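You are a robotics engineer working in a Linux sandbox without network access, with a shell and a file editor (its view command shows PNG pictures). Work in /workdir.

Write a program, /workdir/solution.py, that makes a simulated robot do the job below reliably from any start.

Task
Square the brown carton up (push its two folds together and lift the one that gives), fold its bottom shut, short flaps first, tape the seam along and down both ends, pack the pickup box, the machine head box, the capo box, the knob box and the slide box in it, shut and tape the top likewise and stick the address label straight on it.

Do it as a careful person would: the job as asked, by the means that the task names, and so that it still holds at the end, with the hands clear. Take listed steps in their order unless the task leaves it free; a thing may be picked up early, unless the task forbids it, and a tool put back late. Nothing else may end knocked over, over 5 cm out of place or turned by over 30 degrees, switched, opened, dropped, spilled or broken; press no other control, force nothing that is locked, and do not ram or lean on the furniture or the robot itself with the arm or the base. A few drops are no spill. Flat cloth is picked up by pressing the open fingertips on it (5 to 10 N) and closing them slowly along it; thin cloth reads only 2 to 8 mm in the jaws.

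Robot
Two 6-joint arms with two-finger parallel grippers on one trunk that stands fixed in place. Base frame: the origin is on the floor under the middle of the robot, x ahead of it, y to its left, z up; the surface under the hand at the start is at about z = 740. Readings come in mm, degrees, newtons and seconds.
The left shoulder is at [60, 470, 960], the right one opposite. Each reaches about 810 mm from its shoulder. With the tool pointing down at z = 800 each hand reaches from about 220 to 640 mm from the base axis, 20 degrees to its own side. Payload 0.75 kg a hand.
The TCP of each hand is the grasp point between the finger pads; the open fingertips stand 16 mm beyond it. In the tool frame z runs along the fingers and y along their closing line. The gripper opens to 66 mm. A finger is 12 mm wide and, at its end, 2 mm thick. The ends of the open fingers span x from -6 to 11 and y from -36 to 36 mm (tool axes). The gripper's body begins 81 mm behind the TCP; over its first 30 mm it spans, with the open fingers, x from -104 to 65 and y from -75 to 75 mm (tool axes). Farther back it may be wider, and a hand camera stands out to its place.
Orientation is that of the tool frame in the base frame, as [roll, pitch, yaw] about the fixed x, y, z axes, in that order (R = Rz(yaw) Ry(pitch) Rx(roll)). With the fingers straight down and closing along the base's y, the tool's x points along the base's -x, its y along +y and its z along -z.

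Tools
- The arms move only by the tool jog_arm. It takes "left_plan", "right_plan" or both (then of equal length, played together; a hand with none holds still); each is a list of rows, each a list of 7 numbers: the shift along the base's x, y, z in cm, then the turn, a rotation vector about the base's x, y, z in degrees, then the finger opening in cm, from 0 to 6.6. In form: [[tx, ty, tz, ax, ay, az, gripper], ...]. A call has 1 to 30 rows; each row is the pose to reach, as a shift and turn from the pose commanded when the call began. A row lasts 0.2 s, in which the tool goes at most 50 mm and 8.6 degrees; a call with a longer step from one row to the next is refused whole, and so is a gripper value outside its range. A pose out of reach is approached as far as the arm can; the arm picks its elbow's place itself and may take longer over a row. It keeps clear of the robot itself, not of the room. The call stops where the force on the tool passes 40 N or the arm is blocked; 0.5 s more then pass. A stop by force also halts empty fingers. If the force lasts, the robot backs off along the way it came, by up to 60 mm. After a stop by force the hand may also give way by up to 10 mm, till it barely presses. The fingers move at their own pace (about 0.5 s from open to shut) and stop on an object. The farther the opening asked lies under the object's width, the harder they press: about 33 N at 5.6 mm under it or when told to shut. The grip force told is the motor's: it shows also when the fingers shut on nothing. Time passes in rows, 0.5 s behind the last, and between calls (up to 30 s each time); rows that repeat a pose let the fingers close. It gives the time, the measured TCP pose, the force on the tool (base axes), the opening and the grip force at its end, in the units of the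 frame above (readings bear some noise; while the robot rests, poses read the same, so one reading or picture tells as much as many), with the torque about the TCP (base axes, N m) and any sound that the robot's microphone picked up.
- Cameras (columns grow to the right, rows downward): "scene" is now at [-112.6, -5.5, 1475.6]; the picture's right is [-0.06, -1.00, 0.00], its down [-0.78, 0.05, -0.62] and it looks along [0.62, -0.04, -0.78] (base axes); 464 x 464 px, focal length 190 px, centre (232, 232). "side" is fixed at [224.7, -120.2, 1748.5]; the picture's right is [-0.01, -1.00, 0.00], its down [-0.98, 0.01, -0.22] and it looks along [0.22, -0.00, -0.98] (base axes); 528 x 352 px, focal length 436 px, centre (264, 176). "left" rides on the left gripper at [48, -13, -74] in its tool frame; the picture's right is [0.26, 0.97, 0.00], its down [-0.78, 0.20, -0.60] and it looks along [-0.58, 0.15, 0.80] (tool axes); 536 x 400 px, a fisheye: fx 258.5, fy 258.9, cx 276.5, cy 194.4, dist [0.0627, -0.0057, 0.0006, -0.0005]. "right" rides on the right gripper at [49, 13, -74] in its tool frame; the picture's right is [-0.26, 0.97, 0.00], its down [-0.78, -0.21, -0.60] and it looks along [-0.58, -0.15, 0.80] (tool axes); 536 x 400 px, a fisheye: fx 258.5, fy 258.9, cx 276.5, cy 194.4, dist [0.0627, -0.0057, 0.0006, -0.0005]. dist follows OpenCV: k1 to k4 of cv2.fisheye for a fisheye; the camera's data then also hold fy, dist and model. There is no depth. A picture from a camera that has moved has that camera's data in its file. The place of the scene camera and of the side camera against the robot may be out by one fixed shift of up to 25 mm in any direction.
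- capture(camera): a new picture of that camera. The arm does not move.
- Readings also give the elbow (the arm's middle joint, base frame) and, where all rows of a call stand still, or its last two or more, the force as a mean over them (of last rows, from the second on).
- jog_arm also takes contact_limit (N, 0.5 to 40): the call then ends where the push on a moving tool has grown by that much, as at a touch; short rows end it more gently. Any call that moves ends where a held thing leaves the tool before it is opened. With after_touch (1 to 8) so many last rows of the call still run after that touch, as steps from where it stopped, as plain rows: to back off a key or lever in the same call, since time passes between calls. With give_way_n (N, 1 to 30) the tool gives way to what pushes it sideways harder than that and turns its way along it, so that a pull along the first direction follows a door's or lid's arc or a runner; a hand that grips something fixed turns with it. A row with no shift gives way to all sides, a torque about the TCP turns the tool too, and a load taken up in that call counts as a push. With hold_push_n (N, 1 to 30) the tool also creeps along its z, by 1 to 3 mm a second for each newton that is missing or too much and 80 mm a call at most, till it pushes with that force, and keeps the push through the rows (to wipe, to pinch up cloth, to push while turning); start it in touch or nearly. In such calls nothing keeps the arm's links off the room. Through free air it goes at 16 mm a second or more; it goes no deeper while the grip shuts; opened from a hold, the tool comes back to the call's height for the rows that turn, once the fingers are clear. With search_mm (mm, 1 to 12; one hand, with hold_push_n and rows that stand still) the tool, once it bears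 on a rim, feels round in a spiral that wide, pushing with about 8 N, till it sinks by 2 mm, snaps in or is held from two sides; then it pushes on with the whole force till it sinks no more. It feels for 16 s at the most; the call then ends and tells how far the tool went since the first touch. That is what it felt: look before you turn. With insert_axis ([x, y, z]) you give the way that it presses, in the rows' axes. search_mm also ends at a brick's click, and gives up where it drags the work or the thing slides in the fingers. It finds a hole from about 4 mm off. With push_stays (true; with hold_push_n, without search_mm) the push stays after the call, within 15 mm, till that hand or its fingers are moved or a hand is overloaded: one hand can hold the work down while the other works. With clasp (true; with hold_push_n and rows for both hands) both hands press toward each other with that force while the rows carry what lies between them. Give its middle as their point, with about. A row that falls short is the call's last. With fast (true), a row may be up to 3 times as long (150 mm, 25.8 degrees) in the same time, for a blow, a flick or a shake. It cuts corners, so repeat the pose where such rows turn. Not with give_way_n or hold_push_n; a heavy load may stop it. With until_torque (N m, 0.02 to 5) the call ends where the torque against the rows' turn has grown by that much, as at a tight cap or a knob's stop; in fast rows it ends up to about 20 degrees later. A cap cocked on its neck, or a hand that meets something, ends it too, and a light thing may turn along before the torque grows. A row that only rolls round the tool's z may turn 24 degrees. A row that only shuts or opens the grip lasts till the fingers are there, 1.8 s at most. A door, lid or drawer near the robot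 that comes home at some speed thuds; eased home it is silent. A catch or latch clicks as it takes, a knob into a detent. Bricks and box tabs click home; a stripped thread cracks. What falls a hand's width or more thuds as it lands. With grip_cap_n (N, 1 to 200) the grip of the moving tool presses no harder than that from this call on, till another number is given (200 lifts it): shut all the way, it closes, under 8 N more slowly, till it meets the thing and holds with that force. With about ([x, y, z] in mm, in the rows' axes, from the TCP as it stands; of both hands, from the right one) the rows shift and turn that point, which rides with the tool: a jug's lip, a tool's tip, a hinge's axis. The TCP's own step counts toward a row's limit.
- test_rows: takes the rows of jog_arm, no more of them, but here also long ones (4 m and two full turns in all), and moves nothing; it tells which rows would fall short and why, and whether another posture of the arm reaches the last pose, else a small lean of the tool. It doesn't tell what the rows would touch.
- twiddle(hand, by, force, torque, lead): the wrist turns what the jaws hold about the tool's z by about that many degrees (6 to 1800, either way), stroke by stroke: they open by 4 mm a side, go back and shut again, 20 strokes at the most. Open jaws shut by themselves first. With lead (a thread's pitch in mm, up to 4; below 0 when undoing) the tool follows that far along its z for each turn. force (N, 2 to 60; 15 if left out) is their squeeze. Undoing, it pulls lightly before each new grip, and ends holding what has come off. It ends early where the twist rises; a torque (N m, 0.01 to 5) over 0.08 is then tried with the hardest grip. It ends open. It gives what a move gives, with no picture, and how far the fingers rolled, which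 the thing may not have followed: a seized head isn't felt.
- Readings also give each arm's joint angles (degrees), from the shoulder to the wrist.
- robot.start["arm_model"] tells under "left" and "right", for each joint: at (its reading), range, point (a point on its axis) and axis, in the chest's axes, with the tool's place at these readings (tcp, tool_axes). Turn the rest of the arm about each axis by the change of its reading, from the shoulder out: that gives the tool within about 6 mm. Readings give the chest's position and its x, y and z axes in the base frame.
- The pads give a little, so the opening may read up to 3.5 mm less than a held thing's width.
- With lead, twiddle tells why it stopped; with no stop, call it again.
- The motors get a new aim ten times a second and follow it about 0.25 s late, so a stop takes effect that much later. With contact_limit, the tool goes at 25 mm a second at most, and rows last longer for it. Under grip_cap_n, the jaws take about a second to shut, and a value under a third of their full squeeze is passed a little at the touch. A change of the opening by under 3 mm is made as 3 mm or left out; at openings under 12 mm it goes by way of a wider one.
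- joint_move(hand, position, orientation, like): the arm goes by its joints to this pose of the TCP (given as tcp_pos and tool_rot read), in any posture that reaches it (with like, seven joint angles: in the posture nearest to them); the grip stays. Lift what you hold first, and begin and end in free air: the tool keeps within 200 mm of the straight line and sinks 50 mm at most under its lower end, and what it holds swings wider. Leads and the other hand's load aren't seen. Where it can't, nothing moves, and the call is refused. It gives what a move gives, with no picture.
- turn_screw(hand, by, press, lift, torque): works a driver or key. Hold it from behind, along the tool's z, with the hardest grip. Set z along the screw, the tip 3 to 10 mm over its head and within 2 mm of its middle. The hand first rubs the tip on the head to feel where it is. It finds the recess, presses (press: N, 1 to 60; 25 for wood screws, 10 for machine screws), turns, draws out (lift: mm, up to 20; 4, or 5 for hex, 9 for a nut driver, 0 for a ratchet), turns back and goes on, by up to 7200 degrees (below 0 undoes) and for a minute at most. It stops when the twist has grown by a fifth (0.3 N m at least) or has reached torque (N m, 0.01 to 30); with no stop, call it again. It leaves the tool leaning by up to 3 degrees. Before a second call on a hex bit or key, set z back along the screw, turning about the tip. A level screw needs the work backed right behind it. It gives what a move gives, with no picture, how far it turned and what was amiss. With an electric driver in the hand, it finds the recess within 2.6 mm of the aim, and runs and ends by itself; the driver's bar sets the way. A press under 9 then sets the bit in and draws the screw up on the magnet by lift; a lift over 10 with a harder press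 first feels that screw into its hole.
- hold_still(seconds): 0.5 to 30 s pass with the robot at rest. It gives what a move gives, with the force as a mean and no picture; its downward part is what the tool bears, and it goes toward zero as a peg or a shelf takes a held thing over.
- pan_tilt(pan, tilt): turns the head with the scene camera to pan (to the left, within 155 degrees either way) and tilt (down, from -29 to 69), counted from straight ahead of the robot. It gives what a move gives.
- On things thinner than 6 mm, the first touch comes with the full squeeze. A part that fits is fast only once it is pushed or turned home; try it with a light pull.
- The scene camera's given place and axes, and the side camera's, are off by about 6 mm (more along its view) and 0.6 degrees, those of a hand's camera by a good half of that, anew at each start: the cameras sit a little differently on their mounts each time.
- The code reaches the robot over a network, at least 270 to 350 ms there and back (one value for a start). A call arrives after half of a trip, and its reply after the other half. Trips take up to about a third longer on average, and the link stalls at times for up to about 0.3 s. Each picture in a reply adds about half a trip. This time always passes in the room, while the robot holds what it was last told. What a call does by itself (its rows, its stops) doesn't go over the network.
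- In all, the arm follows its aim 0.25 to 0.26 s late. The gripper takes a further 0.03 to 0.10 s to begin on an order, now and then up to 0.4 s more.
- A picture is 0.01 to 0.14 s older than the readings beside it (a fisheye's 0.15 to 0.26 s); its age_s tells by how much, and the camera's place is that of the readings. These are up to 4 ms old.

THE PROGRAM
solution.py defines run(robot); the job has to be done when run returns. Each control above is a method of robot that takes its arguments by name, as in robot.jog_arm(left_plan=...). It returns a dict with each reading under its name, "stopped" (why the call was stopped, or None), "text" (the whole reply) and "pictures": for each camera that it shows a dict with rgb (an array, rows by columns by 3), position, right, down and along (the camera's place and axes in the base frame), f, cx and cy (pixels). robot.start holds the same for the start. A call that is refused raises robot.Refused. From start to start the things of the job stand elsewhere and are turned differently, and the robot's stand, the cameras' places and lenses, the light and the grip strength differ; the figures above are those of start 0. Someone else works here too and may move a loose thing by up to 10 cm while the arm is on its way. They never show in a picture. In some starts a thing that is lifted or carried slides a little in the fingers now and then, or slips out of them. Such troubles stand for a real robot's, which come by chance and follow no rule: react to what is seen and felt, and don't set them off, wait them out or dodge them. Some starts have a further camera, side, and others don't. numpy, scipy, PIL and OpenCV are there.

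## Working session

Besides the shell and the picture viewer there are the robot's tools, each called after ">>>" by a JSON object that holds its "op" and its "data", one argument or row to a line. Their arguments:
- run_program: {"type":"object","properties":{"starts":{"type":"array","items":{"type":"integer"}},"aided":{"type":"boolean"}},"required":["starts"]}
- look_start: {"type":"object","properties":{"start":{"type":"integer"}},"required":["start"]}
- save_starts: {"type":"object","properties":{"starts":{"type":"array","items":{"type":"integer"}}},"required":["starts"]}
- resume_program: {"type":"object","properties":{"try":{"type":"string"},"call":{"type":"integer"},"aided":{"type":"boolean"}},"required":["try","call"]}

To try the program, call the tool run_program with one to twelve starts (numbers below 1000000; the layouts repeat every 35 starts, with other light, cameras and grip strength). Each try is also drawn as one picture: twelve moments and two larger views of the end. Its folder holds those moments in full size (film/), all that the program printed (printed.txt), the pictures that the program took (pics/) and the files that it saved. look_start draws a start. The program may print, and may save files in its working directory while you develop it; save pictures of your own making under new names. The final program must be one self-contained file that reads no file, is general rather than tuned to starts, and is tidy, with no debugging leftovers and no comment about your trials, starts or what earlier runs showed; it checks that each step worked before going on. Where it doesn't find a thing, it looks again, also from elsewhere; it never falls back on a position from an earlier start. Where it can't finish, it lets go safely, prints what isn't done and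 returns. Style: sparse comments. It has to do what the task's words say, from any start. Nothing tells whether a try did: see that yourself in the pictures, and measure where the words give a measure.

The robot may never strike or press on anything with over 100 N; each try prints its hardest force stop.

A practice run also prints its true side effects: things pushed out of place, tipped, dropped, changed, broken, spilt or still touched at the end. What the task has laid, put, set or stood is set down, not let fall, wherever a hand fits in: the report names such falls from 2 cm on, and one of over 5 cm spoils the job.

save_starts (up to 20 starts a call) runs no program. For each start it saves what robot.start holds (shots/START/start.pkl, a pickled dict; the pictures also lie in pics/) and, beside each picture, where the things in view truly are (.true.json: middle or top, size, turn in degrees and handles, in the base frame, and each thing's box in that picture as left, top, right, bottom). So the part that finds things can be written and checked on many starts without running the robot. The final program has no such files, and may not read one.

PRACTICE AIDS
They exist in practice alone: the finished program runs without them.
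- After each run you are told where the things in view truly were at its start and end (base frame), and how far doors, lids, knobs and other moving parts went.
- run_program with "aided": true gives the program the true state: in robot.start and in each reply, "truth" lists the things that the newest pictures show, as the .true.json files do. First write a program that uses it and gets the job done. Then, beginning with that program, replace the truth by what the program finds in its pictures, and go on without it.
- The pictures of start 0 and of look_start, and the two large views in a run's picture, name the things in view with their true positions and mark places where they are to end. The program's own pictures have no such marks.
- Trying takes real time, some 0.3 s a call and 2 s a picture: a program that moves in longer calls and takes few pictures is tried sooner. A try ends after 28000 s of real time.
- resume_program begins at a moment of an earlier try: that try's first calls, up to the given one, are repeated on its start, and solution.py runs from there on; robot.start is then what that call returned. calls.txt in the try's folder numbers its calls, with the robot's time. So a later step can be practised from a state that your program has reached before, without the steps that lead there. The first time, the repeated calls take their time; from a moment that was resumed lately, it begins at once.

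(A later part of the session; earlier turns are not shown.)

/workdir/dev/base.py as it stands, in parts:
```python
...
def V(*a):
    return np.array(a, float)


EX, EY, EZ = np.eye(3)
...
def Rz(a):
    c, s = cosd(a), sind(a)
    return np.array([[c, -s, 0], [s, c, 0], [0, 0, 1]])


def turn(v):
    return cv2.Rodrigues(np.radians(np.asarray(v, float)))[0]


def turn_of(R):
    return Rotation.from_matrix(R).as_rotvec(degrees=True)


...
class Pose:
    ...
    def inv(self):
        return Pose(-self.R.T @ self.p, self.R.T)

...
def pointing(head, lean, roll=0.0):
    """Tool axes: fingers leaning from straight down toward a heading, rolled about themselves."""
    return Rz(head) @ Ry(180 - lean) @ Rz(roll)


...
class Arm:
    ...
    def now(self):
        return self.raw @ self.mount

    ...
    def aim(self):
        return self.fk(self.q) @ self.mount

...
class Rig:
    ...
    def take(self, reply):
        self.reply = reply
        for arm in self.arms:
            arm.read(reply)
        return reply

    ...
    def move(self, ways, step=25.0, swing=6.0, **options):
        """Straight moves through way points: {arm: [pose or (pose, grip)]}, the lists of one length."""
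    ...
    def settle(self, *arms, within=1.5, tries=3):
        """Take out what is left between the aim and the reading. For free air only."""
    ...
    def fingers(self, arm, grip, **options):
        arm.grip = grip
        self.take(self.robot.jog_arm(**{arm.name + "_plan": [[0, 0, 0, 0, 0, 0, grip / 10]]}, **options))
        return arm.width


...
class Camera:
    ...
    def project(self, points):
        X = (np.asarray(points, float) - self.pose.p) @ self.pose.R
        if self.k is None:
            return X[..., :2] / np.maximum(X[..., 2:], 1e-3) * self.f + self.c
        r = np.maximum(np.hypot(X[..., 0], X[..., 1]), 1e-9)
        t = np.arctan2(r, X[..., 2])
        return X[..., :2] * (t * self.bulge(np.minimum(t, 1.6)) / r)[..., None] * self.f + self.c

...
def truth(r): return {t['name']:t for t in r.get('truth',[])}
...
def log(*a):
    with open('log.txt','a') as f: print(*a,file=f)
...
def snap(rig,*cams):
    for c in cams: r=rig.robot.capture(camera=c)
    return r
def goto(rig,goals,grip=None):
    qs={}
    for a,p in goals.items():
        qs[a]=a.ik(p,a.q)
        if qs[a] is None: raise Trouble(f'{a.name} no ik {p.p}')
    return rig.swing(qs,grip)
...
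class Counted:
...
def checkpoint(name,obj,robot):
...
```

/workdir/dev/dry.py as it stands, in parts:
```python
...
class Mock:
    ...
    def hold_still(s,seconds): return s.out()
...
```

```bash
cd /workdir; cat dev/aid.py; cat dev/mk.sh; cat dev/dry.py; cat dev/e9.py
```

```text
import pickle
np.set_printoptions(precision=1,suppress=True,linewidth=200)
def truth(r): return {t['name']:t for t in r.get('truth',[])}
def cstate(r):
    T=truth(r); s=''
    c=T.get('brown carton')
    if c: s+=f"C{[int(x) for x in c['centre']]} yaw{c['yaw']:.0f} tilt{c['tilt']} "
    for n,t in sorted(T.items()):
        if 'now' in t and 'carton' in n: s+=''.join(w[0] for w in n.split()[2:])+f"={t['now']:g} "
    return s
def log(*a):
    with open('log.txt','a') as f: print(*a,file=f)
def show(rig,tag,*arms):
    log(f"{tag} t{rig.reply['clock']:.0f}",*[f"{a.name[0]}{a.now.p} e{a.now.p-a.aim.p} F{a.force} w{a.width}" for a in arms],'|',cstate(rig.reply), *[l for l in rig.reply['text'].split('\n') if 'sound' in l or 'heard' in l])
def snap(rig,*cams):
    for c in cams: r=rig.robot.capture(camera=c)
    return r
def goto(rig,goals,grip=None):
    qs={}
    for a,p in goals.items():
        qs[a]=a.ik(p,a.q)
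        if qs[a] is None: raise Trouble(f'{a.name} no ik {p.p}')
    return rig.swing(qs,grip)
CAMT={'left':Pose(V(48,-13,-74),axes(V(-0.58,0.15,0.80),x=V(0.26,0.97,0))),'right':Pose(V(49,13,-74),axes(V(-0.58,-0.15,0.80),x=V(-0.26,0.97,0)))}
def look(h,target,along,dist,up):
    return Pose(target-unit(along)*dist,axes(along,y=np.asarray(up,float)))@CAMT[h].inv()
import io, base64
class Counted:
    def __init__(s,robot,n=0): s._r=robot; s.n=n; s.start=robot.start; s.Refused=robot.Refused
    def __getattr__(s,k):
        f=getattr(s._r,k)
        def g(**kw):
            s.n+=1
            return f(**kw)
        return g
def checkpoint(name,obj,robot):
    class P(pickle.Pickler):
        def persistent_id(s,o):
            if o is robot: return 'robot'
            if isinstance(o,type) and globals().get(o.__name__) is o and o.__module__==Pose.__module__: return o.__name__
            if isinstance(o,np.ndarray) and o.dtype==np.uint8 and o.size>50000: return 'none'
    with open(f'ck_{name}.pkl','wb') as f:
        pickle.dump(robot.n,f); P(f).dump(obj)
    log('CHECKPOINT',name,robot.n)
def restore(robot):
    class U(pickle.Unpickler):
        def persistent_load(s,k): return robot if k=='robot' else None if k=='none' else globals()[k]
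    f=io.BytesIO(base64.b64decode(CKPT)); robot.n=pickle.load(f)
    return U(f).load()
def sync(rig,*arms):
    for a in arms:
        a.way[:]=0; a.trim[:]=0; p=a.raw+EZ*25; q=a.ik(p@a.mount,a.q); s=a.fk(q+a.lead(q,a.way))
        rig.take(rig.robot.joint_move(hand=a.name,position=s.p.tolist(),orientation=Rotation.from_matrix(s.R).as_euler('xyz',degrees=True).tolist(),like=np.insert(q,2,0).tolist())); a.q=q; a.sent=s
def tip(p,Rm): return Pose(p-Rm[:,2]*16,Rm)
#!/bin/bash
# mk.sh [-c ckpt.pkl] files...
cd /workdir/dev; CK=None
if [ "$1" = "-c" ]; then CK="'$(base64 -w0 /workdir/$2)'"; python3 -c "import pickle;print('resume at call',pickle.load(open('/workdir/$2','rb')))"; shift; shift; fi
(cat core.py aid.py; echo "CKPT=$CK"; cat "$@") > ../solution.py; python3 -m py_compile ../solution.py; cat core.py aid.py > base.py
# dry run of solution.py against a kinematic mock: dry.py [start] 
import sys,os,pickle,json,runpy,numpy as np
from scipy.spatial.transform import Rotation
n=int(sys.argv[1]) if len(sys.argv)>1 else 20
os.makedirs('/tmp/dry',exist_ok=True); os.chdir('/tmp/dry')
if os.path.exists('log.txt'): os.remove('log.txt')
M=runpy.run_path('/workdir/solution.py'); G=M['run'].__globals__
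start=pickle.load(open(f'/workdir/shots/{n}/start.pkl','rb'))
T={}
for c in start['pictures']:
    for t in json.load(open(f'/workdir/shots/{n}/pics/000_{c}.true.json'))['things']: T[t['name']]=t
start['truth']=list(T.values())
class Refused(Exception): pass
class Mock:
    Refused=Refused
    def __init__(s):
        s.start=start; s.last=dict(start); s.arms={h:G['Arm'](h,start) for h in ('left','right')}
        if G.get('CKPT'):
            o=G['restore'](G['Counted'](s)); rig=getattr(o,'rig',o); s.arms={a.name:a for a in rig.arms}; s.last=dict(rig.reply); s.start=s.last
        for a in s.arms.values(): a.mount=G['Pose']()
    def out(s):
        r=dict(s.last); r['stopped']=None; r['text']=''; r['pictures']={}; return r
    def set(s,a,pose,near):
        q=a.ik(pose,near)
        if q is None: q=near
        a.way=np.clip(a.way+(q-a.__dict__.get('qc',q))/0.15,-1,1); a.qc=q
        a.sent=pose; a.q=q; q=q-a.lead(q,a.way); p=a.fk(q)
        s.last[a.name+'_joint angles']=np.insert(q,2,0).tolist(); s.last[a.name+'_tcp_pos']=p.p.tolist(); s.last[a.name+'_tool_rot']=Rotation.from_matrix(p.R).as_euler('xyz',degrees=True).tolist()
    def jog_arm(s,left_plan=None,right_plan=None,**kw):
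        for h,plan in (('left',left_plan),('right',right_plan)):
            if plan is None: continue
            a=s.arms[h]; base=a.sent; prev=base; s.last['clock']+=0.2*len(plan)
            for r in plan:
                pose=G['Pose'](base.p+np.array(r[:3])*10,G['turn'](r[3:6])@base.R); d,an=prev.gap(pose)
                if (d>50 or an>8.6) and not kw.get('fast'): raise Refused(f'{h} step {d:.0f} {an:.1f}')
                prev=pose; s.set(a,pose,a.q)
            s.last[h+'_gripper_width']=plan[-1][6]*10
        s.last['clock']+=0.9
        return s.out()
    def joint_move(s,hand,position,orientation,like=None):
        a=s.arms[hand]; s.set(a,G['Pose'](position,Rotation.from_euler('xyz',orientation,degrees=True).as_matrix()),np.array(like)[[0,1,3,4,5,6]] if like else a.q); return s.out()
    def hold_still(s,seconds): return s.out()
    def pan_tilt(s,**k): return s.out()
    def capture(s,camera): return {'pictures':{camera:start['pictures'][camera]},'truth':s.last['truth'],'text':'','stopped':None}
m=Mock(); M['run'](m); print('dry ok, clock',round(m.last['clock']))
def run(robot):
    robot=Counted(robot); rig=restore(robot); L,R=rig.arms
    def geo():
        T=truth(rig.reply); c=T['brown carton']; yaw=c['yaw']; u=Rz(yaw)@EX; c0=V(*c['centre']); c0[2]=TABLE+3.3
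        return yaw,u,Rz(yaw)@EY,c0-120*u,c0+120*u,T['brown carton left wall']['now']
    rig.move({R:R.aim+Rz(-70)@EX*50},step=5); show(rig,'rest')
    yaw,u,v,A,B,th0=geo()
    def corner(th,deep,lean=None):
        C=B+163*(cosd(th)*u+sind(th)*EZ); lean=90-th*0.6 if lean is None else lean
        Rm=pointing(yaw+180,lean,90); return tip(C+Rm[:,2]*deep,Rm)
    rig.move({R:[R.aim+EZ*60,(corner(th0,-30,55),45),corner(th0,15,55)]}); show(rig,'cradle',L,R)
    for th in (50,60,70,80,90): rig.move({R:corner(th,24,min(55,90-th*0.55))},step=6); show(rig,f'th{th}',L,R)
    rig.move({R:corner(90,24,30)+(-EZ*6+u*8)},step=6); show(rig,'press',L,R)
    rig.move({L:L.aim+(-u*30+EZ*60)}); show(rig,'left off',R)
    snap(rig,'scene','side')
    checkpoint('b',rig,robot)
    yaw,u,v,A,B,th0=geo()
    H=A-50*v+EZ*80
    RF=pointing(yaw+35,65,0)
    def fl(a,r=60,off=6): return tip(H+r*(-v*cosd(a)+u*sind(a))+off*(-u*cosd(a)-v*sind(a)),RF)
    rig.move({L:[fl(-25)+(-u*20+EZ*10),fl(-15)]})
    now=-15
    for top in (45,90,120):
        rig.move({L:[fl(a) for a in np.linspace(now,top,6)]},step=8); show(rig,f'flap{top}',L)
        if top==90: snap(rig,'scene')
        now=max(top-75,-10)
        for a in np.linspace(top,now,4)[1:]: rig.move({L:fl(a)},step=8); show(rig,f'  back{a}')
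    snap(rig,'scene','side')
    checkpoint('c',rig,robot)
```

View /workdir/start0/pics/000_scene.png

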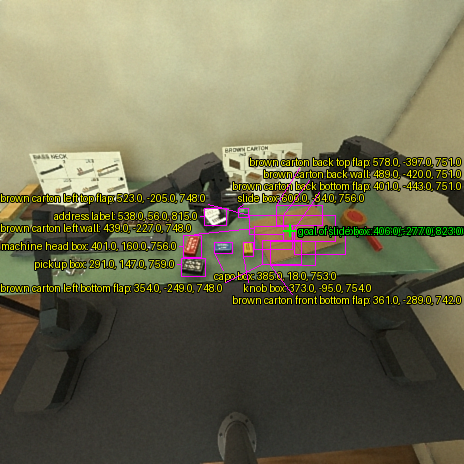

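View /workdir/start0/pics/000_side.png

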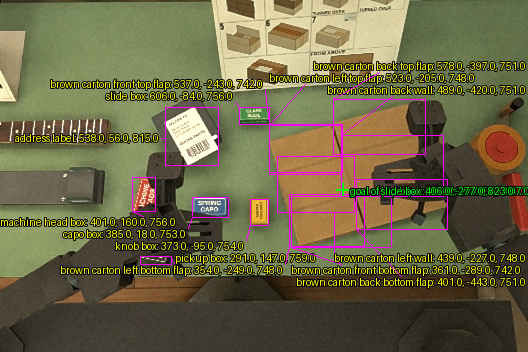

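```bash
cd /workdir; cat shots/20/pics/000_side.true.json | python3 -c "
import json,sys
d=json.load(sys.stdin)
for k in d:
    if k!='things': print(k,d[k])
for t in d['things']: print(t)
"; ls runs/012_start20 runs/012_start20/film; cat runs/012_start20/log.txt | tail -20; ls v
```

```text
time_s 0.0
{'name': 'brown carton', 'centre': [449.0, -114.0, 742.0], 'size': [240.0, 101.0, 4.0], 'yaw': -72.0, 'tilt': 0, 'foot_top_z': [740.0, 743.0]}
{'name': 'pickup box', 'centre': [465.0, 287.0, 759.0], 'size': [88.0, 52.0, 38.0], 'yaw': 102.0, 'tilt': 0, 'foot_top_z': [740.0, 778.0], 'box': [171, 56, 212, 99]}
{'name': 'brown carton inside', 'top': [407.0, -128.0, 823.0], 'size': [228.0, 148.0], 'yaw': -72.0}
{'name': 'machine head box', 'centre': [428.0, 164.0, 756.0], 'size': [96.0, 52.0, 32.0], 'yaw': 68.0, 'tilt': 0, 'foot_top_z': [740.0, 772.0], 'box': [189, 101, 217, 146]}
{'name': 'capo box', 'centre': [327.0, 122.0, 753.0], 'size': [78.0, 42.0, 26.0], 'yaw': 124.0, 'tilt': 0, 'foot_top_z': [740.0, 766.0], 'box': [155, 143, 194, 169]}
{'name': 'knob box', 'centre': [588.0, 58.0, 754.0], 'size': [56.0, 40.0, 28.0], 'yaw': -26.0, 'tilt': 0, 'foot_top_z': [740.0, 768.0], 'box': [271, 114, 297, 136]}
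{'name': 'slide box', 'centre': [621.0, -58.0, 756.0], 'size': [72.0, 32.0, 32.0], 'yaw': -55.0, 'tilt': 0, 'foot_top_z': [740.0, 772.0], 'box': [306, 142, 341, 169]}
{'name': 'address label', 'centre': [580.0, 274.0, 815.0], 'size': [76.0, 114.0, 0.0], 'yaw': -99.0, 'tilt': 0, 'foot_top_z': [814.0, 816.0], 'box': [204, 26, 260, 67]}
{'name': 'brown carton left bottom flap', 'centre': [353.0, -104.0, 748.0], 'handles': [[331.0, -138.0, 749.0]], 'moves': 'turns', 'axis': [0.31, -0.95, 0.03], 'pivot': [392.0, -91.0, 748.0], 'now': 0.0, 'shut_open': [90.0, 0.0], 'box': [213, 214, 273, 270]}
{'name': 'brown carton front bottom flap', 'centre': [362.0, -143.0, 742.0], 'handles': [[319.0, -116.0, 742.0]], 'moves': 'turns', 'axis': [-0.31, 0.95, 0.0], 'pivot': [401.0, -130.0, 742.0], 'now': 0.0, 'shut_open': [90.0, 0.0], 'box': [217, 243, 277, 296]}
{'name': 'brown carton left wall', 'centre': [436.0, -76.0, 748.0], 'moves': 'turns', 'axis': [-0.95, -0.31, 0.0], 'pivot': [462.0, -152.0, 749.0], 'now': 2.0, 'shut_open': [90.0, 0.0], 'box': [243, 168, 301, 242]}
{'name': 'brown carton back bottom flap', 'centre': [413.0, -295.0, 751.0], 'handles': [[394.0, -342.0, 751.0]], 'moves': 'turns', 'axis': [0.31, -0.95, 0.0], 'pivot': [451.0, -282.0, 751.0], 'now': 0.0, 'shut_open': [90.0, 0.0], 'box': [251, 244, 362, 348]}
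{'name': 'brown carton back wall', 'centre': [499.0, -266.0, 751.0], 'moves': 'turns', 'axis': [-0.95, -0.31, 0.0], 'pivot': [537.0, -380.0, 749.0], 'now': 178.0, 'shut_open': [90.0, 0.0], 'box': [273, 208, 391, 317]}
{'name': 'brown carton left top flap', 'centre': [519.0, -49.0, 748.0], 'handles': [[550.0, -39.0, 748.0]], 'moves': 'turns', 'axis': [-0.31, 0.95, -0.03], 'pivot': [481.0, -62.0, 748.0], 'now': 0.0, 'shut_open': [90.0, 0.0], 'box': [265, 144, 321, 209]}
{'name': 'brown carton front top flap', 'centre': [536.0, -86.0, 742.0], 'handles': [[566.0, -76.0, 742.0]], 'moves': 'turns', 'axis': [0.31, -0.95, 0.0], 'pivot': [497.0, -98.0, 742.0], 'now': 0.0, 'shut_open': [90.0, 0.0], 'box': [270, 144, 323, 209]}
{'name': 'brown carton back top flap', 'centre': [586.0, -237.0, 751.0], 'handles': [[617.0, -227.0, 751.0]], 'moves': 'turns', 'axis': [-0.31, 0.95, 0.0], 'pivot': [547.0, -250.0, 751.0], 'now': 0.0, 'shut_open': [90.0, 0.0], 'box': [303, 183, 411, 276]}
runs/012_start20:
calls.txt
ck_a.pkl
film
film.png
log.txt
pics
printed.txt
solution.py

runs/012_start20/film:
00_37s.png
01_44s.png
02_50s.png
03_80s.png
04_85s.png
05_92s.png
06_100s.png
07_106s.png
08_115s.png
09_130s.png
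10_138s.png
11_140s.png
  off t95 | C[446, -72, 742] yaw-70 tilt0 bw=147.4 fbf=0.3 lbf=0 ltf=0 lw=32.6 rbf=-0.8 rtf=-0 rw=32.6 
top70 t100 l[401.8  51.3 763.7] e[ 0.4 -0.9 -2.6] F[-2.1  3.6  5.4] w0.0 r[ 511.6 -252.7  887. ] e[-0.3 -1.3  0.5] F[ 7.4  0.3 -1.8] w0.0 | C[448, -75, 752] yaw-70 tilt5 bbf=0 bw=118.8 lbf=0 ltf=0 lw=61.2 rbf=-0.8 rtf=-0 rw=61.2 
  back60 t102 | C[447, -74, 743] yaw-71 tilt0 bbf=0 bw=124.1 lbf=0 ltf=0 lw=55.9 rbf=-0.8 rtf=-0 rw=55.9 
  back50 t104 | C[447, -74, 742] yaw-71 tilt0 bbf=0 bw=132.2 lbf=0 ltf=0 lw=47.8 rbf=-0.8 rtf=-0 rw=47.8 
  back40 t106 | C[447, -74, 742] yaw-71 tilt0 bbf=0 bw=141.3 lbf=0 ltf=0 lw=38.7 rbf=-0.8 rtf=-0 rw=38.7 
  back25 t108 | C[447, -74, 742] yaw-71 tilt0 bw=147.4 fbf=0.3 lbf=0 ltf=0 lw=32.6 rbf=-0.8 rtf=-0 rw=32.6 
  off t109 | C[447, -74, 742] yaw-71 tilt0 bw=147.4 fbf=0.3 lbf=0 ltf=0 lw=32.6 rbf=-0.8 rtf=-0 rw=32.6 
top90 t115 l[401.4  51.3 762.6] e[-0.  -0.9 -3.7] F[-1.3  0.9  1.3] w0.0 r[ 495.2 -204.8  895.8] e[ 0.2 -0.   0.5] F[ 6.8  1.2 -2. ] w0.0 | C[448, -69, 785] yaw-70 tilt21 bbf=0 bw=124.3 lbf=0 ltf=0 lw=55.7 rbf=-0.8 rtf=-0 rw=55.7 
  back80 t117 | C[447, -74, 767] yaw-71 tilt12 bbf=0 bw=124.7 lbf=0 ltf=0 lw=55.3 rbf=-0.8 rtf=-0 rw=55.3 
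  back70 t119 | C[447, -75, 755] yaw-71 tilt6 bbf=0 bw=124.7 lbf=0 ltf=0 lw=55.3 rbf=-0.8 rtf=-0 rw=55.3 
  back60 t121 | C[447, -75, 744] yaw-71 tilt1 bbf=0 bw=124.7 lbf=0 ltf=0 lw=55.3 rbf=-0.8 rtf=-0 rw=55.3 
  back45 t123 | C[447, -75, 742] yaw-71 tilt0 bbf=0 bw=136.3 lbf=0 ltf=0 lw=43.7 rbf=-0.8 rtf=-0 rw=43.7 
  off t124 | C[448, -75, 742] yaw-71 tilt0 bw=142.6 fbf=0.3 lbf=0 ltf=0 lw=37.4 rbf=-0.8 rtf=-0 rw=37.4 
top100 t130 l[403.1  54.6 760.7] e[ 1.7  2.4 -5.6] F[-4.5  9.3  1.8] w0.0 r[ 495.5 -189.7  919.8] e[ 9.1 -8.6 26.7] F[ 2.4 -9.8 12.4] w0.0 | C[450, -76, 742] yaw-70 tilt0 bbf=0 bw=83.4 lbf=0 ltf=0 lw=96.6 rbf=-0.8 rtf=-0 rw=96.6 
  back90 t132 | C[450, -77, 742] yaw-70 tilt0 bbf=0 bw=92 lbf=0 ltf=0 lw=88 rbf=-0.8 rtf=-0 rw=88 
  back80 t134 | C[449, -76, 742] yaw-70 tilt0 bbf=0 bw=102.4 lbf=0 ltf=0 lw=77.6 rbf=-0.8 rtf=-0 rw=77.6 
  back70 t136 | C[449, -75, 742] yaw-70 tilt0 bbf=0 bw=113 lbf=0 ltf=0 lw=67 rbf=-0.8 rtf=-0 rw=67 
  back55 t138 | C[449, -75, 742] yaw-70 tilt0 bbf=0 bw=127.2 lbf=0 ltf=0 lw=52.8 rbf=-0.8 rtf=-0 rw=52.8 
  off t139 | C[449, -75, 742] yaw-70 tilt0 bbf=0 bw=133.9 lbf=0 ltf=0 lw=46.1 rbf=-0.8 rtf=-0 rw=46.1 
CHECKPOINT a 69
a.png
all0.png
all1.png
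s0_left.png
s0_right.png
s0_scene.png
s0_side.png
```

```bash
cd /workdir; for d in runs/*; do echo $d $(ls $d/pics | wc -l); done; ls runs/004_start0/pics runs/003_start0/pics runs/013_start20 | head -80; cat dev/mont.py
```

```text
runs/003_start0 16
runs/004_start0 26
runs/005_start5 12
runs/006_start20 8
runs/007_start20 30
runs/008_start20 12
runs/009_start14 20
runs/010_start20 12
runs/010_start55 12
runs/011_start20 4
runs/012_start20 4
runs/013_start20 2
runs/003_start0/pics:
000_left.json
000_left.png
000_right.json
000_right.png
000_scene.json
000_scene.png
000_side.json
000_side.png
002_right.json
002_right.png
003_left.json
003_left.png
006_right.json
006_right.png
007_left.json
007_left.png

runs/004_start0/pics:
000_left.json
000_left.png
000_right.json
000_right.png
000_scene.json
000_scene.png
000_side.json
000_side.png
003_right.json
003_right.png
006_right.json
006_right.png
008_right.json
008_right.png
011_right.json
011_right.png
013_right.json
013_right.png
016_right.json
016_right.png
018_right.json
018_right.png
022_right.json
022_right.png
025_right.json
025_right.png

runs/013_start20:
calls.txt
film
film.png
log.txt
pics
printed.txt
solution.py
import sys
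from PIL import Image, ImageDraw
# mont.py out scale cols files...
out,sc,cols=sys.argv[1],float(sys.argv[2]),int(sys.argv[3]); ims=[]
for f in sys.argv[4:]:
    crop=None; rot=0
    if '@' in f:
        f,c=f.split('@'); c=[int(x) for x in c.split(',')]
        if len(c) in (1,5): rot=c[-1]
        if len(c)>=4: crop=c[:4]
    im=Image.open(f).convert('RGB')
    if crop: im=im.crop(crop)
    if rot: im=im.rotate(rot,expand=True)
    im=im.resize((int(im.width*sc),int(im.height*sc)),Image.LANCZOS); ImageDraw.Draw(im).text((2,2),f.split('/')[-1],fill='red'); ims.append(im)
w=max(i.width for i in ims); h=max(i.height for i in ims)
W=Image.new('RGB',(w*min(cols,len(ims)),h*((len(ims)+cols-1)//cols)))
for j,im in enumerate(ims): W.paste(im,((j%cols)*w,(j//cols)*h))
W.save(out)
```

View /workdir/runs/012_start20/film/11_140s.png

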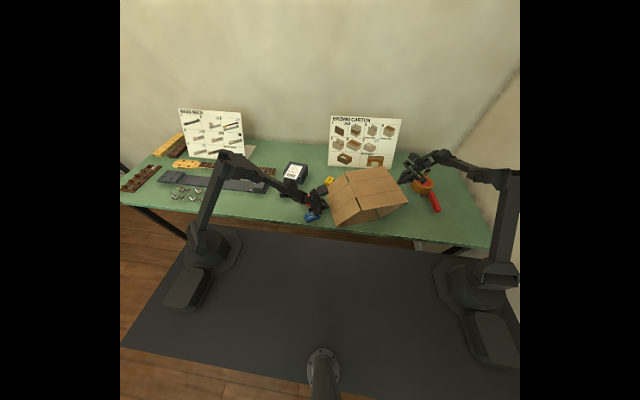

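```bash
cd /workdir; python3 dev/mont.py v/a.png 1 3 $(for n in 003 006 008 011 013 016 018 022 025; do echo runs/004_start0/pics/${n}_right.png@180; done)
```

```text
(no output)
```

View /workdir/v/a.png

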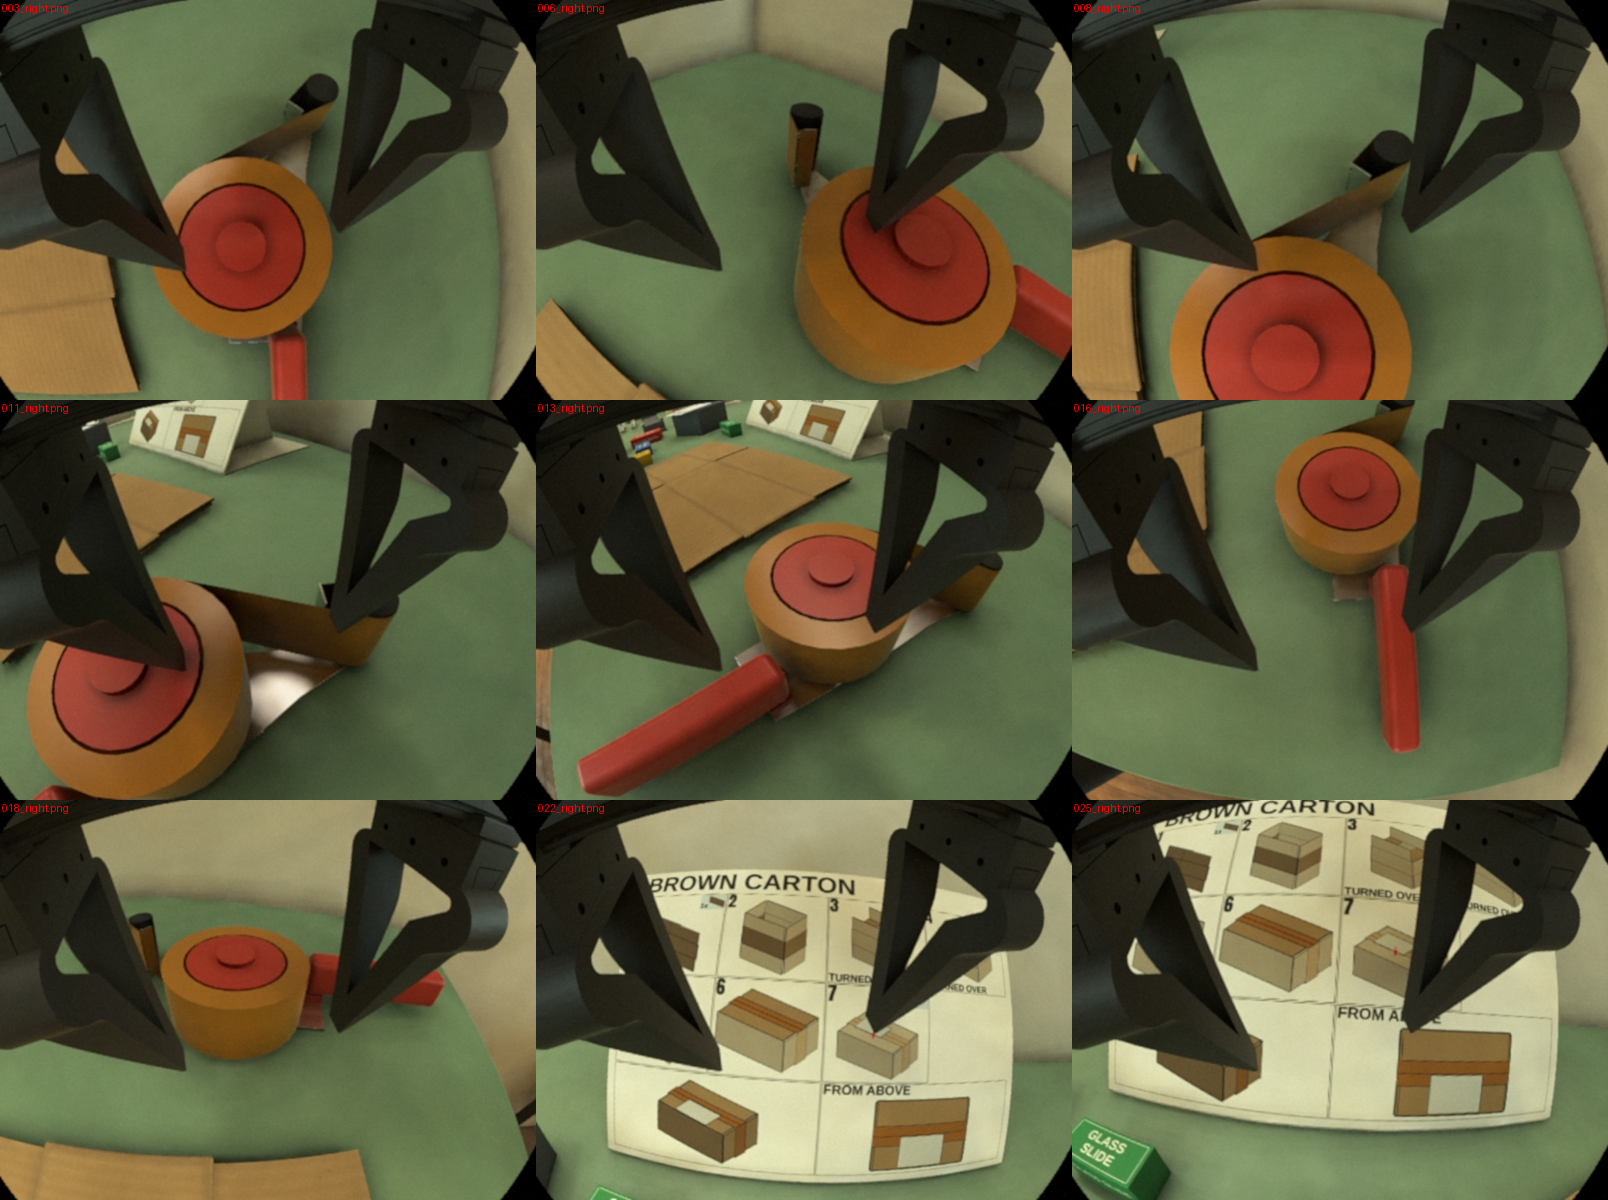

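```bash
cd /workdir; P=runs/004_start0/pics; python3 dev/mont.py v/a.png 3.5 3 $P/003_right.png@170,220,310,340,180 $P/006_right.png@200,190,340,310,180 $P/008_right.png@170,160,310,280,180 $P/011_right.png@120,120,260,240,180 $P/013_right.png@50,150,190,270,180 $P/018_right.png@330,190,470,310,180
```

```text
(no output)
```

View /workdir/v/a.png

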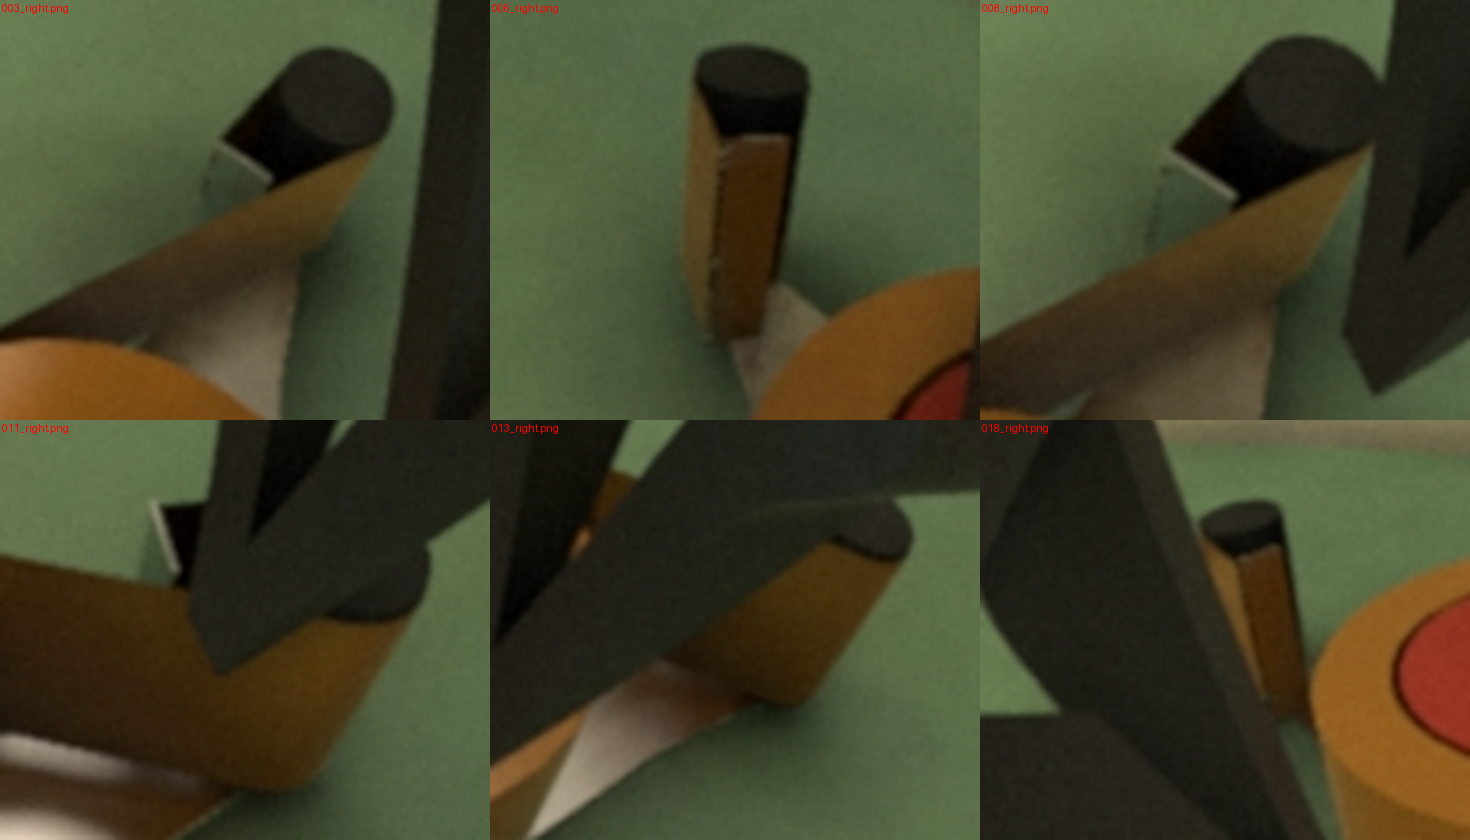

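```bash
cd /workdir/dev; cat > an6.py <<'E'
from base import *
import json
P='/workdir/runs/004_start0/pics/'
print(json.load(open(P+'003_right.json')))
obs={'003':dict(hub=(240,246),rol=(322.3,88),bt=(288.9,100.9),br=(303.7,111.1)),
'006':dict(hub=(388,240),rol=(271.1,110),bt=(262.3,130.9),br=(280.9,129)),
'008':dict(hub=(213,357),rol=(320.3,146.3),bt=(280.9,163.4),br=(299.4,176)),
'011':dict(hub=(117,265),bt=(319.7,182.9),br=(326.6,203.4)),
'013':dict(hub=(295,169)),'016':dict(hub=(278,82)),
'018':dict(hub=(236,154),rol=(140.6,119.1),bt=(139.7,130),br=(151.7,126.6))}
cams={k:Camera(json.load(open(P+k+'_right.json'))) for k in obs}
base={k:c.pose for k,c in cams.items()}
names=['hub','rol','bt','br']
def res(x):
    out=[]
    for k,o in obs.items():
        cams[k].pose=base[k]@Pose(x[:3],turn(x[3:6]))
        for n,(u,v) in o.items():
            p=x[6+3*names.index(n):][:3]
            out+=list(cams[k].project(p)-V(535.5-u,399.5-v))
    return np.r_[out,x[:3]/10,x[3:6]/5]
x0=np.r_[np.zeros(6),500,-660,798,620,-680,798,600,-660,790,600,-670,790]
r=least_squares(res,x0); print(r.x[:6],np.sqrt(np.mean(r.fun**2)))
res(r.x)
for i,n in enumerate(names): print(n,r.x[6+3*i:][:3],Rz(-3)@(r.x[6+3*i:][:3]-V(476,-661,740)))
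from PIL import Image
# orthographic views
ims=[]
for k,z in (('003',797),('008',797),('016',780),('003',742),('011',742),('016',742)):
    im=np.array(Image.open(P+k+'_right.png').convert('RGB'))
    a,b=np.meshgrid(np.arange(-170,170,.5),np.arange(80,-80,-.5))
    pts=np.stack([a,b,np.full_like(a,z-740)],-1)@Rz(3).T+V(476,-661,740)
    m=cams[k].project(pts).astype(np.float32)
    o=cv2.remap(im,m[...,0],m[...,1],cv2.INTER_CUBIC)
    for g in range(-150,151,50): o[:,(g+170)*2]=(255,255,255)
    for g in range(-50,51,50): o[(80-g)*2]=(255,255,255)
    ims.append(o)
Image.fromarray(np.vstack([np.hstack(ims[i:i+2]) for i in (0,2,4)])).save('/workdir/v/a.png')
E
python3 an6.py
```

```text
{'position': [507.7, -658.4, 932.6], 'right': [0.0046, 1.0, 0.007], 'down': [0.9809, -0.0059, 0.1941], 'along': [0.1941, 0.006, -0.981], 'f': 258.5, 'cx': 276.5, 'cy': 194.4, 'fy': 258.9, 'dist': [0.0627, -0.0057, 0.0006, -0.0005], 'model': 'fisheye', 'age_s': 0.248}
[-40.1   7.4 -23.6   5.3  11.4  -3.5] 6.7060903098285385
hub [ 490.4 -666.3  781.5] [14.1 -6.  41.5]
rol [ 621.6 -708.2  780.4] [143.  -54.8  40.4]
bt [ 615.4 -687.3  773.1] [137.8 -33.6  33.1]
br [ 609.7 -700.5  768.8] [131.4 -46.4  28.8]
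```

View /workdir/v/a.png

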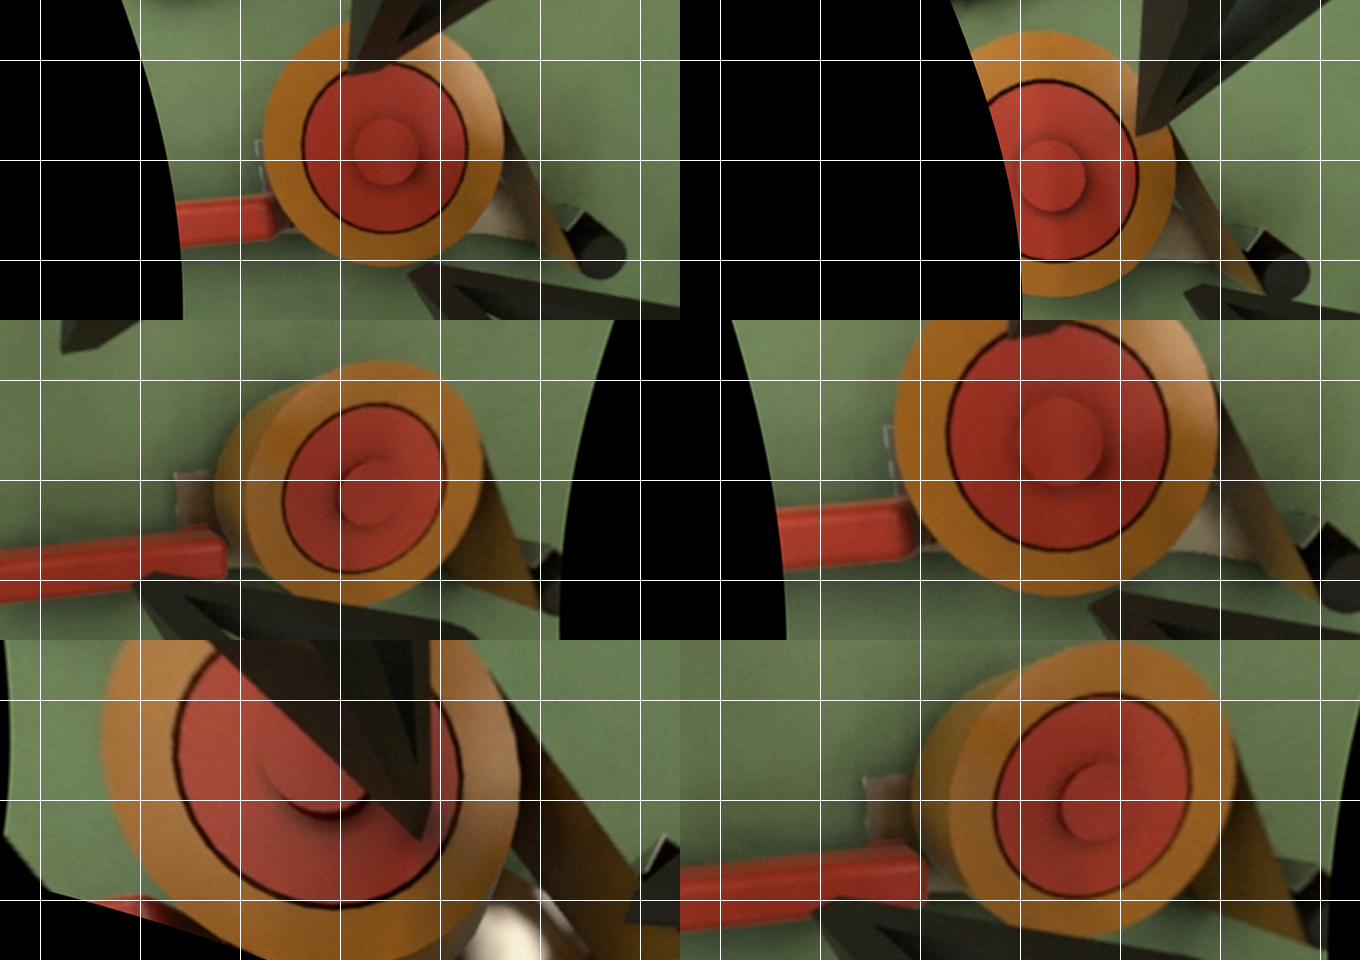

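```bash
cd /workdir; python3 - <<'E'
import json,glob
for n in range(35):
    T={}
    for f in glob.glob(f'shots/{n}/pics/*.true.json'):
        for t in json.load(open(f))['things']: T[t['name']]=t
    g=[t for k,t in T.items() if 'tape' in k]
    c=T['brown carton']
    if n==0: print(g, list(T))
    print(n,'C',[int(x) for x in c['centre'][:2]],int(c['yaw']),'G',[([int(x) for x in t['centre'][:2]],int(t['yaw'])) for t in g],'L',[int(x) for x in T['address label']['centre'][:2]],int(T['address label']['yaw']),' '.join(f"{k[0]}{int(T[k]['centre'][0])},{int(T[k]['centre'][1])}" for k in ('pickup box','machine head box','capo box','knob box','slide box') if k in T))
E
cat runs/004_start0/printed.txt | head -30
```

```text
[] ['brown carton', 'pickup box', 'brown carton inside', 'machine head box', 'capo box', 'knob box', 'slide box', 'address label', 'brown carton front bottom flap', 'brown carton back bottom flap', 'brown carton left bottom flap', 'brown carton back wall', 'brown carton left wall', 'brown carton front top flap', 'brown carton left top flap', 'brown carton back top flap']
0 C [449, -266] -75 G [] L [538, 56] -60 p291,147 m401,160 c385,18 k373,-95 s606,-84
1 C [438, -217] -67 G [] L [604, 77] -61 p350,136 m455,163 c606,-79 k485,35 s379,-15
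2 C [412, -52] -85 G [] L [584, 273] -98 p314,264 m439,281 c366,119 k666,139 s536,142
3 C [428, -295] -90 G [] L [527, 24] -93 p332,25 m425,101 c350,-109 k346,160 s463,-110
[ 525.53286307 -661.34379056  847.07911991] [ 522.8 -657.3  845.7]
[ 564.09931517 -616.67447738  825.76112624] [ 556.5 -616.4  806.3]
[ 569.61910701 -671.34379056  821.3172237 ] [ 566.4 -667.8  819.1]
[ 564.63622582 -705.75505114  825.76112624] [ 560.4 -699.9  809.4]
[ 445.74725199 -718.7561221   843.71040105] [ 443.3 -714.8  829.2]
[ 388.57170171 -661.34379056  856.88492667] [ 384.7 -659.4  853.4]
[ 459.19528505 -587.79796176  836.93661858] [ 453.4 -587.3  825.9]
[ 645.84259446 -199.76124579  933.61198409] [ 643.  -202.2  928.6]
[ 646.75154449 -227.67035079  862.42323339] [ 646.1 -226.3  864.8]Traceback (most recent call last):
  File "<stdin>", line 7, in <module>
KeyError: 'brown carton'
```

```bash
cd /workdir; grep -l tape shots/*/pics/*.true.json | wc -l; python3 - <<'E'
import json,glob
for n in range(35):
    T={}
    for f in glob.glob(f'shots/{n}/pics/*.true.json'):
        for t in json.load(open(f))['things']: T[t['name']]=t
    g=[t for k,t in T.items() if 'tape' in k]
    c=T.get('brown carton') or T.get('brown carton inside')
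    if g and n<12: print(g)
    print(n,'C' if 'centre' in c else 'I',[int(x) for x in c.get('centre',c.get('top'))[:2]],int(c['yaw']),'G',[([int(x) for x in t['centre'][:2]],int(t['yaw'])) for t in g],'L',[int(x) for x in T['address label']['centre'][:2]],int(T['address label']['yaw']),' '.join(f"{k[0]}{int(T[k]['centre'][0])},{int(T[k]['centre'][1])}" for k in ('pickup box','machine head box','capo box','knob box','slide box') if k in T))
E
cat dev/e2.py
```

```text
8
0 C [449, -266] -75 G [] L [538, 56] -60 p291,147 m401,160 c385,18 k373,-95 s606,-84
1 C [438, -217] -67 G [] L [604, 77] -61 p350,136 m455,163 c606,-79 k485,35 s379,-15
2 C [412, -52] -85 G [] L [584, 273] -98 p314,264 m439,281 c366,119 k666,139 s536,142
3 C [428, -295] -90 G [] L [527, 24] -93 p332,25 m425,101 c350,-109 k346,160 s463,-110
[{'name': 'red tape gun', 'centre': [499.0, -593.0, 769.0], 'size': [307.0, 125.0, 58.0], 'yaw': 13.0, 'tilt': 0, 'foot_top_z': [740.0, 798.0], 'handles': [[412.0, -632.0, 769.0]], 'box': [-35, 97, -6, 139]}]
4 I [436, -222] -81 G [([499, -593], 13)] L [584, 133] -90 p352,203 m473,198 c355,30 k429,-33 s665,-127
5 C [460, -280] -90 G [] L [570, 20] -90 p329,28 m469,115 c329,-99 k475,-88 s638,-185
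6 I [455, -326] -78 G [] L [594, 35] -79 p347,170 m464,0 c384,-96 k505,-86 s605,-95
7 I [427, -250] -93 G [] L [597, 100] -106 p345,184 m454,183 c620,-61 k467,-40 s431,64
8 C [431, -95] -79 G [] L [547, 245] -81 p341,294 m438,252 c321,92 k442,117 s591,120
9 I [452, -271] -91 G [] L [607, 31] -86 p430,-12 m414,126 c323,-82 k507,-63 s606,-99
10 C [444, -293] -87 G [] L [597, 43] -101 p386,151 m495,45 c331,5 k433,-111 s642,-175
11 C [397, -192] -68 G [] L [578, 171] -73 p425,102 m445,238 c347,32 k497,52 s627,-131
12 C [386, -117] -71 G [] L [528, 229] -87 p283,275 m421,298 c388,152 k500,97 s589,50
13 I [425, -235] -80 G [([506, -615], -9)] L [609, 91] -121 p351,77 m483,89 c464,222 k445,-37 s669,-123
14 C [454, -138] -90 G [] L [557, 184] -100 p292,195 m388,191 c311,38 k451,69 s616,55
15 I [458, -230] -90 G [] L [570, 120] -90 p359,172 m445,130 c330,-47 k487,-22 s619,-41
16 C [362, -279] -58 G [] L [537, 40] -73 p339,173 m408,35 c307,-5 k537,-139 s516,190
17 I [415, -280] -90 G [] L [570, 20] -90 p326,0 m470,106 c370,-88 k654,-163 s420,-8
18 C [480, -218] -96 G [] L [523, 93] -88 p343,64 m443,165 c568,-8 k441,-38 s298,-227
19 C [399, -213] -88 G [] L [524, 190] -86 p381,262 m350,140 c303,-13 k387,-8 s544,59
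20 C [449, -114] -72 G [] L [580, 274] -99 p465,287 m428,164 c327,122 k588,58 s621,-58
21 C [349, -101] -87 G [] L [576, 178] -106 p286,120 m482,318 c396,110 k569,-86 s375,219
22 I [390, -175] -77 G [] L [519, 185] -96 p332,221 m437,58 c306,29 k589,-37 s611,70
23 C [358, -119] -76 G [] L [569, 150] -71 p303,216 m442,234 c543,-36 k349,67 s404,136
24 C [324, -131] -1 G [] L [506, 249] -96 p342,125 m321,325 c459,111 k298,219 s550,118
25 C [411, -191] -69 G [] L [533, 125] -107 p313,223 m409,158 c295,84 k411,8 s550,-8
26 I [365, -330] -90 G [] L [520, -30] -90 p303,52 m420,-19 c320,-138 k470,-165 s635,-149
27 C [410, -130] -90 G [] L [520, 170] -90 p288,184 m415,273 c315,21 k335,94 s409,156
28 C [399, -170] -81 G [] L [458, 78] -90 p347,134 m494,226 c368,36 k410,293 s653,108
29 C [372, -229] -76 G [] L [528, 129] -84 p419,50 m537,5 c321,32 k311,187 s544,-121
30 C [372, -224] -88 G [] L [446, 59] -113 p305,80 m314,172 c300,-32 k492,216 s548,-181
31 I [477, -313] -102 G [] L [578, -27] -71 p314,103 m438,-15 c336,-45 k347,-156 s643,-151
32 I [440, -144] -98 G [] L [520, 170] -90 p394,148 m418,266 c289,74 k419,43 s592,52
33 C [462, -90] -89 G [] L [627, 212] -79 p345,211 m479,215 c389,91 k513,127 s600,93
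34 C [360, -180] -90 G [] L [470, 120] -90 p421,4 m542,6 c365,104 k364,224 s536,-112
def run(robot):
    b=Bot(robot)
    def see(t,al,d,up):
        p,R=look('right',V(*t),al,d,up)
        b.move(right=(p+V(0,0,0),R)); print(p,b.pose('right')[0]); robot.capture(camera='right')
    b.move(right=(V(450,-500,1000),frame([0,0,-1],y=[0,1,0])))
    see((545,-661,769),(0.2,0,-1),170,(1,0,0))
    see((600,-661,769),(0.4,-0.5,-0.7),170,(0,0,1))
    see((600,-671,769),(0.45,0,-0.9),150,(1,0,0))
    see((600,-661,769),(0.4,0.5,-0.7),170,(0,0,1))
    see((480,-661,769),(0.3,0.5,-0.7),190,(0,0,1))
    see((410,-661,769),(0.2,0,-1),180,(1,0,0))
    see((470,-661,769),(0.1,-0.7,-0.7),190,(0,0,1))
    b.move(right=(V(450,-400,1000),frame([0,0,-1],y=[0,1,0])))
    see((740,-190,900),(1,0.1,-0.4),190,(0,0,1))
    see((720,-220,830),(1,0.1,-0.5),170,(0,0,1))
```

```bash
cd /workdir/dev; cat > gunlib.py <<'E'
ROLLER=V(141,-50,0); RR=12.0
def gun_at(P,n,d,phi):
    Rm=np.stack([n,-d,np.cross(d,n)],1)@Rz(-phi)
    return Pose(P-n*RR-Rm@ROLLER,Rm)
def gstate(rig,tag):
    R=rig.right; g=truth(rig.reply).get('red tape gun')
    if g: log(tag,'c',R.now.inv()@V(*g['centre']),'h',R.now.inv()@V(*g['handles'][0]),'tilt',g['tilt'],'F',R.force,'M',np.round(R.moment*100),'w',R.width,'e',R.now.p-R.aim.p,turn_of(R.now.R@R.aim.R.T),*[l for l in rig.reply['text'].split('\n') if 'sound' in l or 'heard' in l])
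    else: log(tag,'no gun','F',R.force,'w',R.width)
E
cat > e10.py <<'E'
def run(robot):
    robot=Counted(robot); rig=Rig(robot); L,R=rig.arms
    goto(rig,{R:Pose(V(480,-500,950),pointing(7,30))})
    g=truth(snap(rig,'right')).get('red tape gun') or dict(centre=[584,-495,769],yaw=7); log(g)
    G=Pose(g['centre'],Rz(g['yaw']))
    checkpoint('a',rig,robot)
    hold=Pose(V(-72,-18.4,-3),pointing(0,45))
    T=G@hold
    rig.move({R:[(T+(-T.R[:,2]*60),55)]}); rig.settle(R)
    rig.move({R:T},step=10); gstate(rig,'at')
    rig.fingers(R,0); gstate(rig,'shut'); snap(rig,'right')
    R.load=0.3
    rig.move({R:T+EZ*80},step=8); gstate(rig,'lift'); snap(rig,'right')
    rig.take(robot.hold_still(seconds=3)); gstate(rig,'wait'); log(rig.reply['text'])
    rig.move({R:T+EZ*200}); gstate(rig,'lift2')
    u=Rz(-72)@EX; c=V(449,-114,752)
    for phi in (-45,0,45):
        goto(rig,{R:gun_at(c+u*200+EZ*100,-EZ,-u,phi)@hold}); gstate(rig,f'phi{phi}')
        snap(rig,'scene','right')
    checkpoint('b',rig,robot)
E
./mk.sh gunlib.py e10.py; python3 dry.py 20
```

```text
Traceback (most recent call last):
  File "/workdir/dev/dry.py", line 45, in <module>
    m=Mock(); M['run'](m); print('dry ok, clock',round(m.last['clock']))
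              ~~~~~~~~^^^
  File "/workdir/solution.py", line 415, in run
    goto(rig,{R:gun_at(c+u*200+EZ*100,-EZ,-u,phi)@hold}); gstate(rig,f'phi{phi}')
    ~~~~^^^^^^^^^^^^^^^^^^^^^^^^^^^^^^^^^^^^^^^^^^^^^^^^
  File "/workdir/solution.py", line 356, in goto
    if qs[a] is None: raise Trouble(f'{a.name} no ik {p.p}')
                      ^^^^^^^^^^^^^^^^^^^^^^^^^^^^^^^^^^^^^^
<run_path>.Trouble: right no ik [ 523.4 -333.3 1077. ]
```

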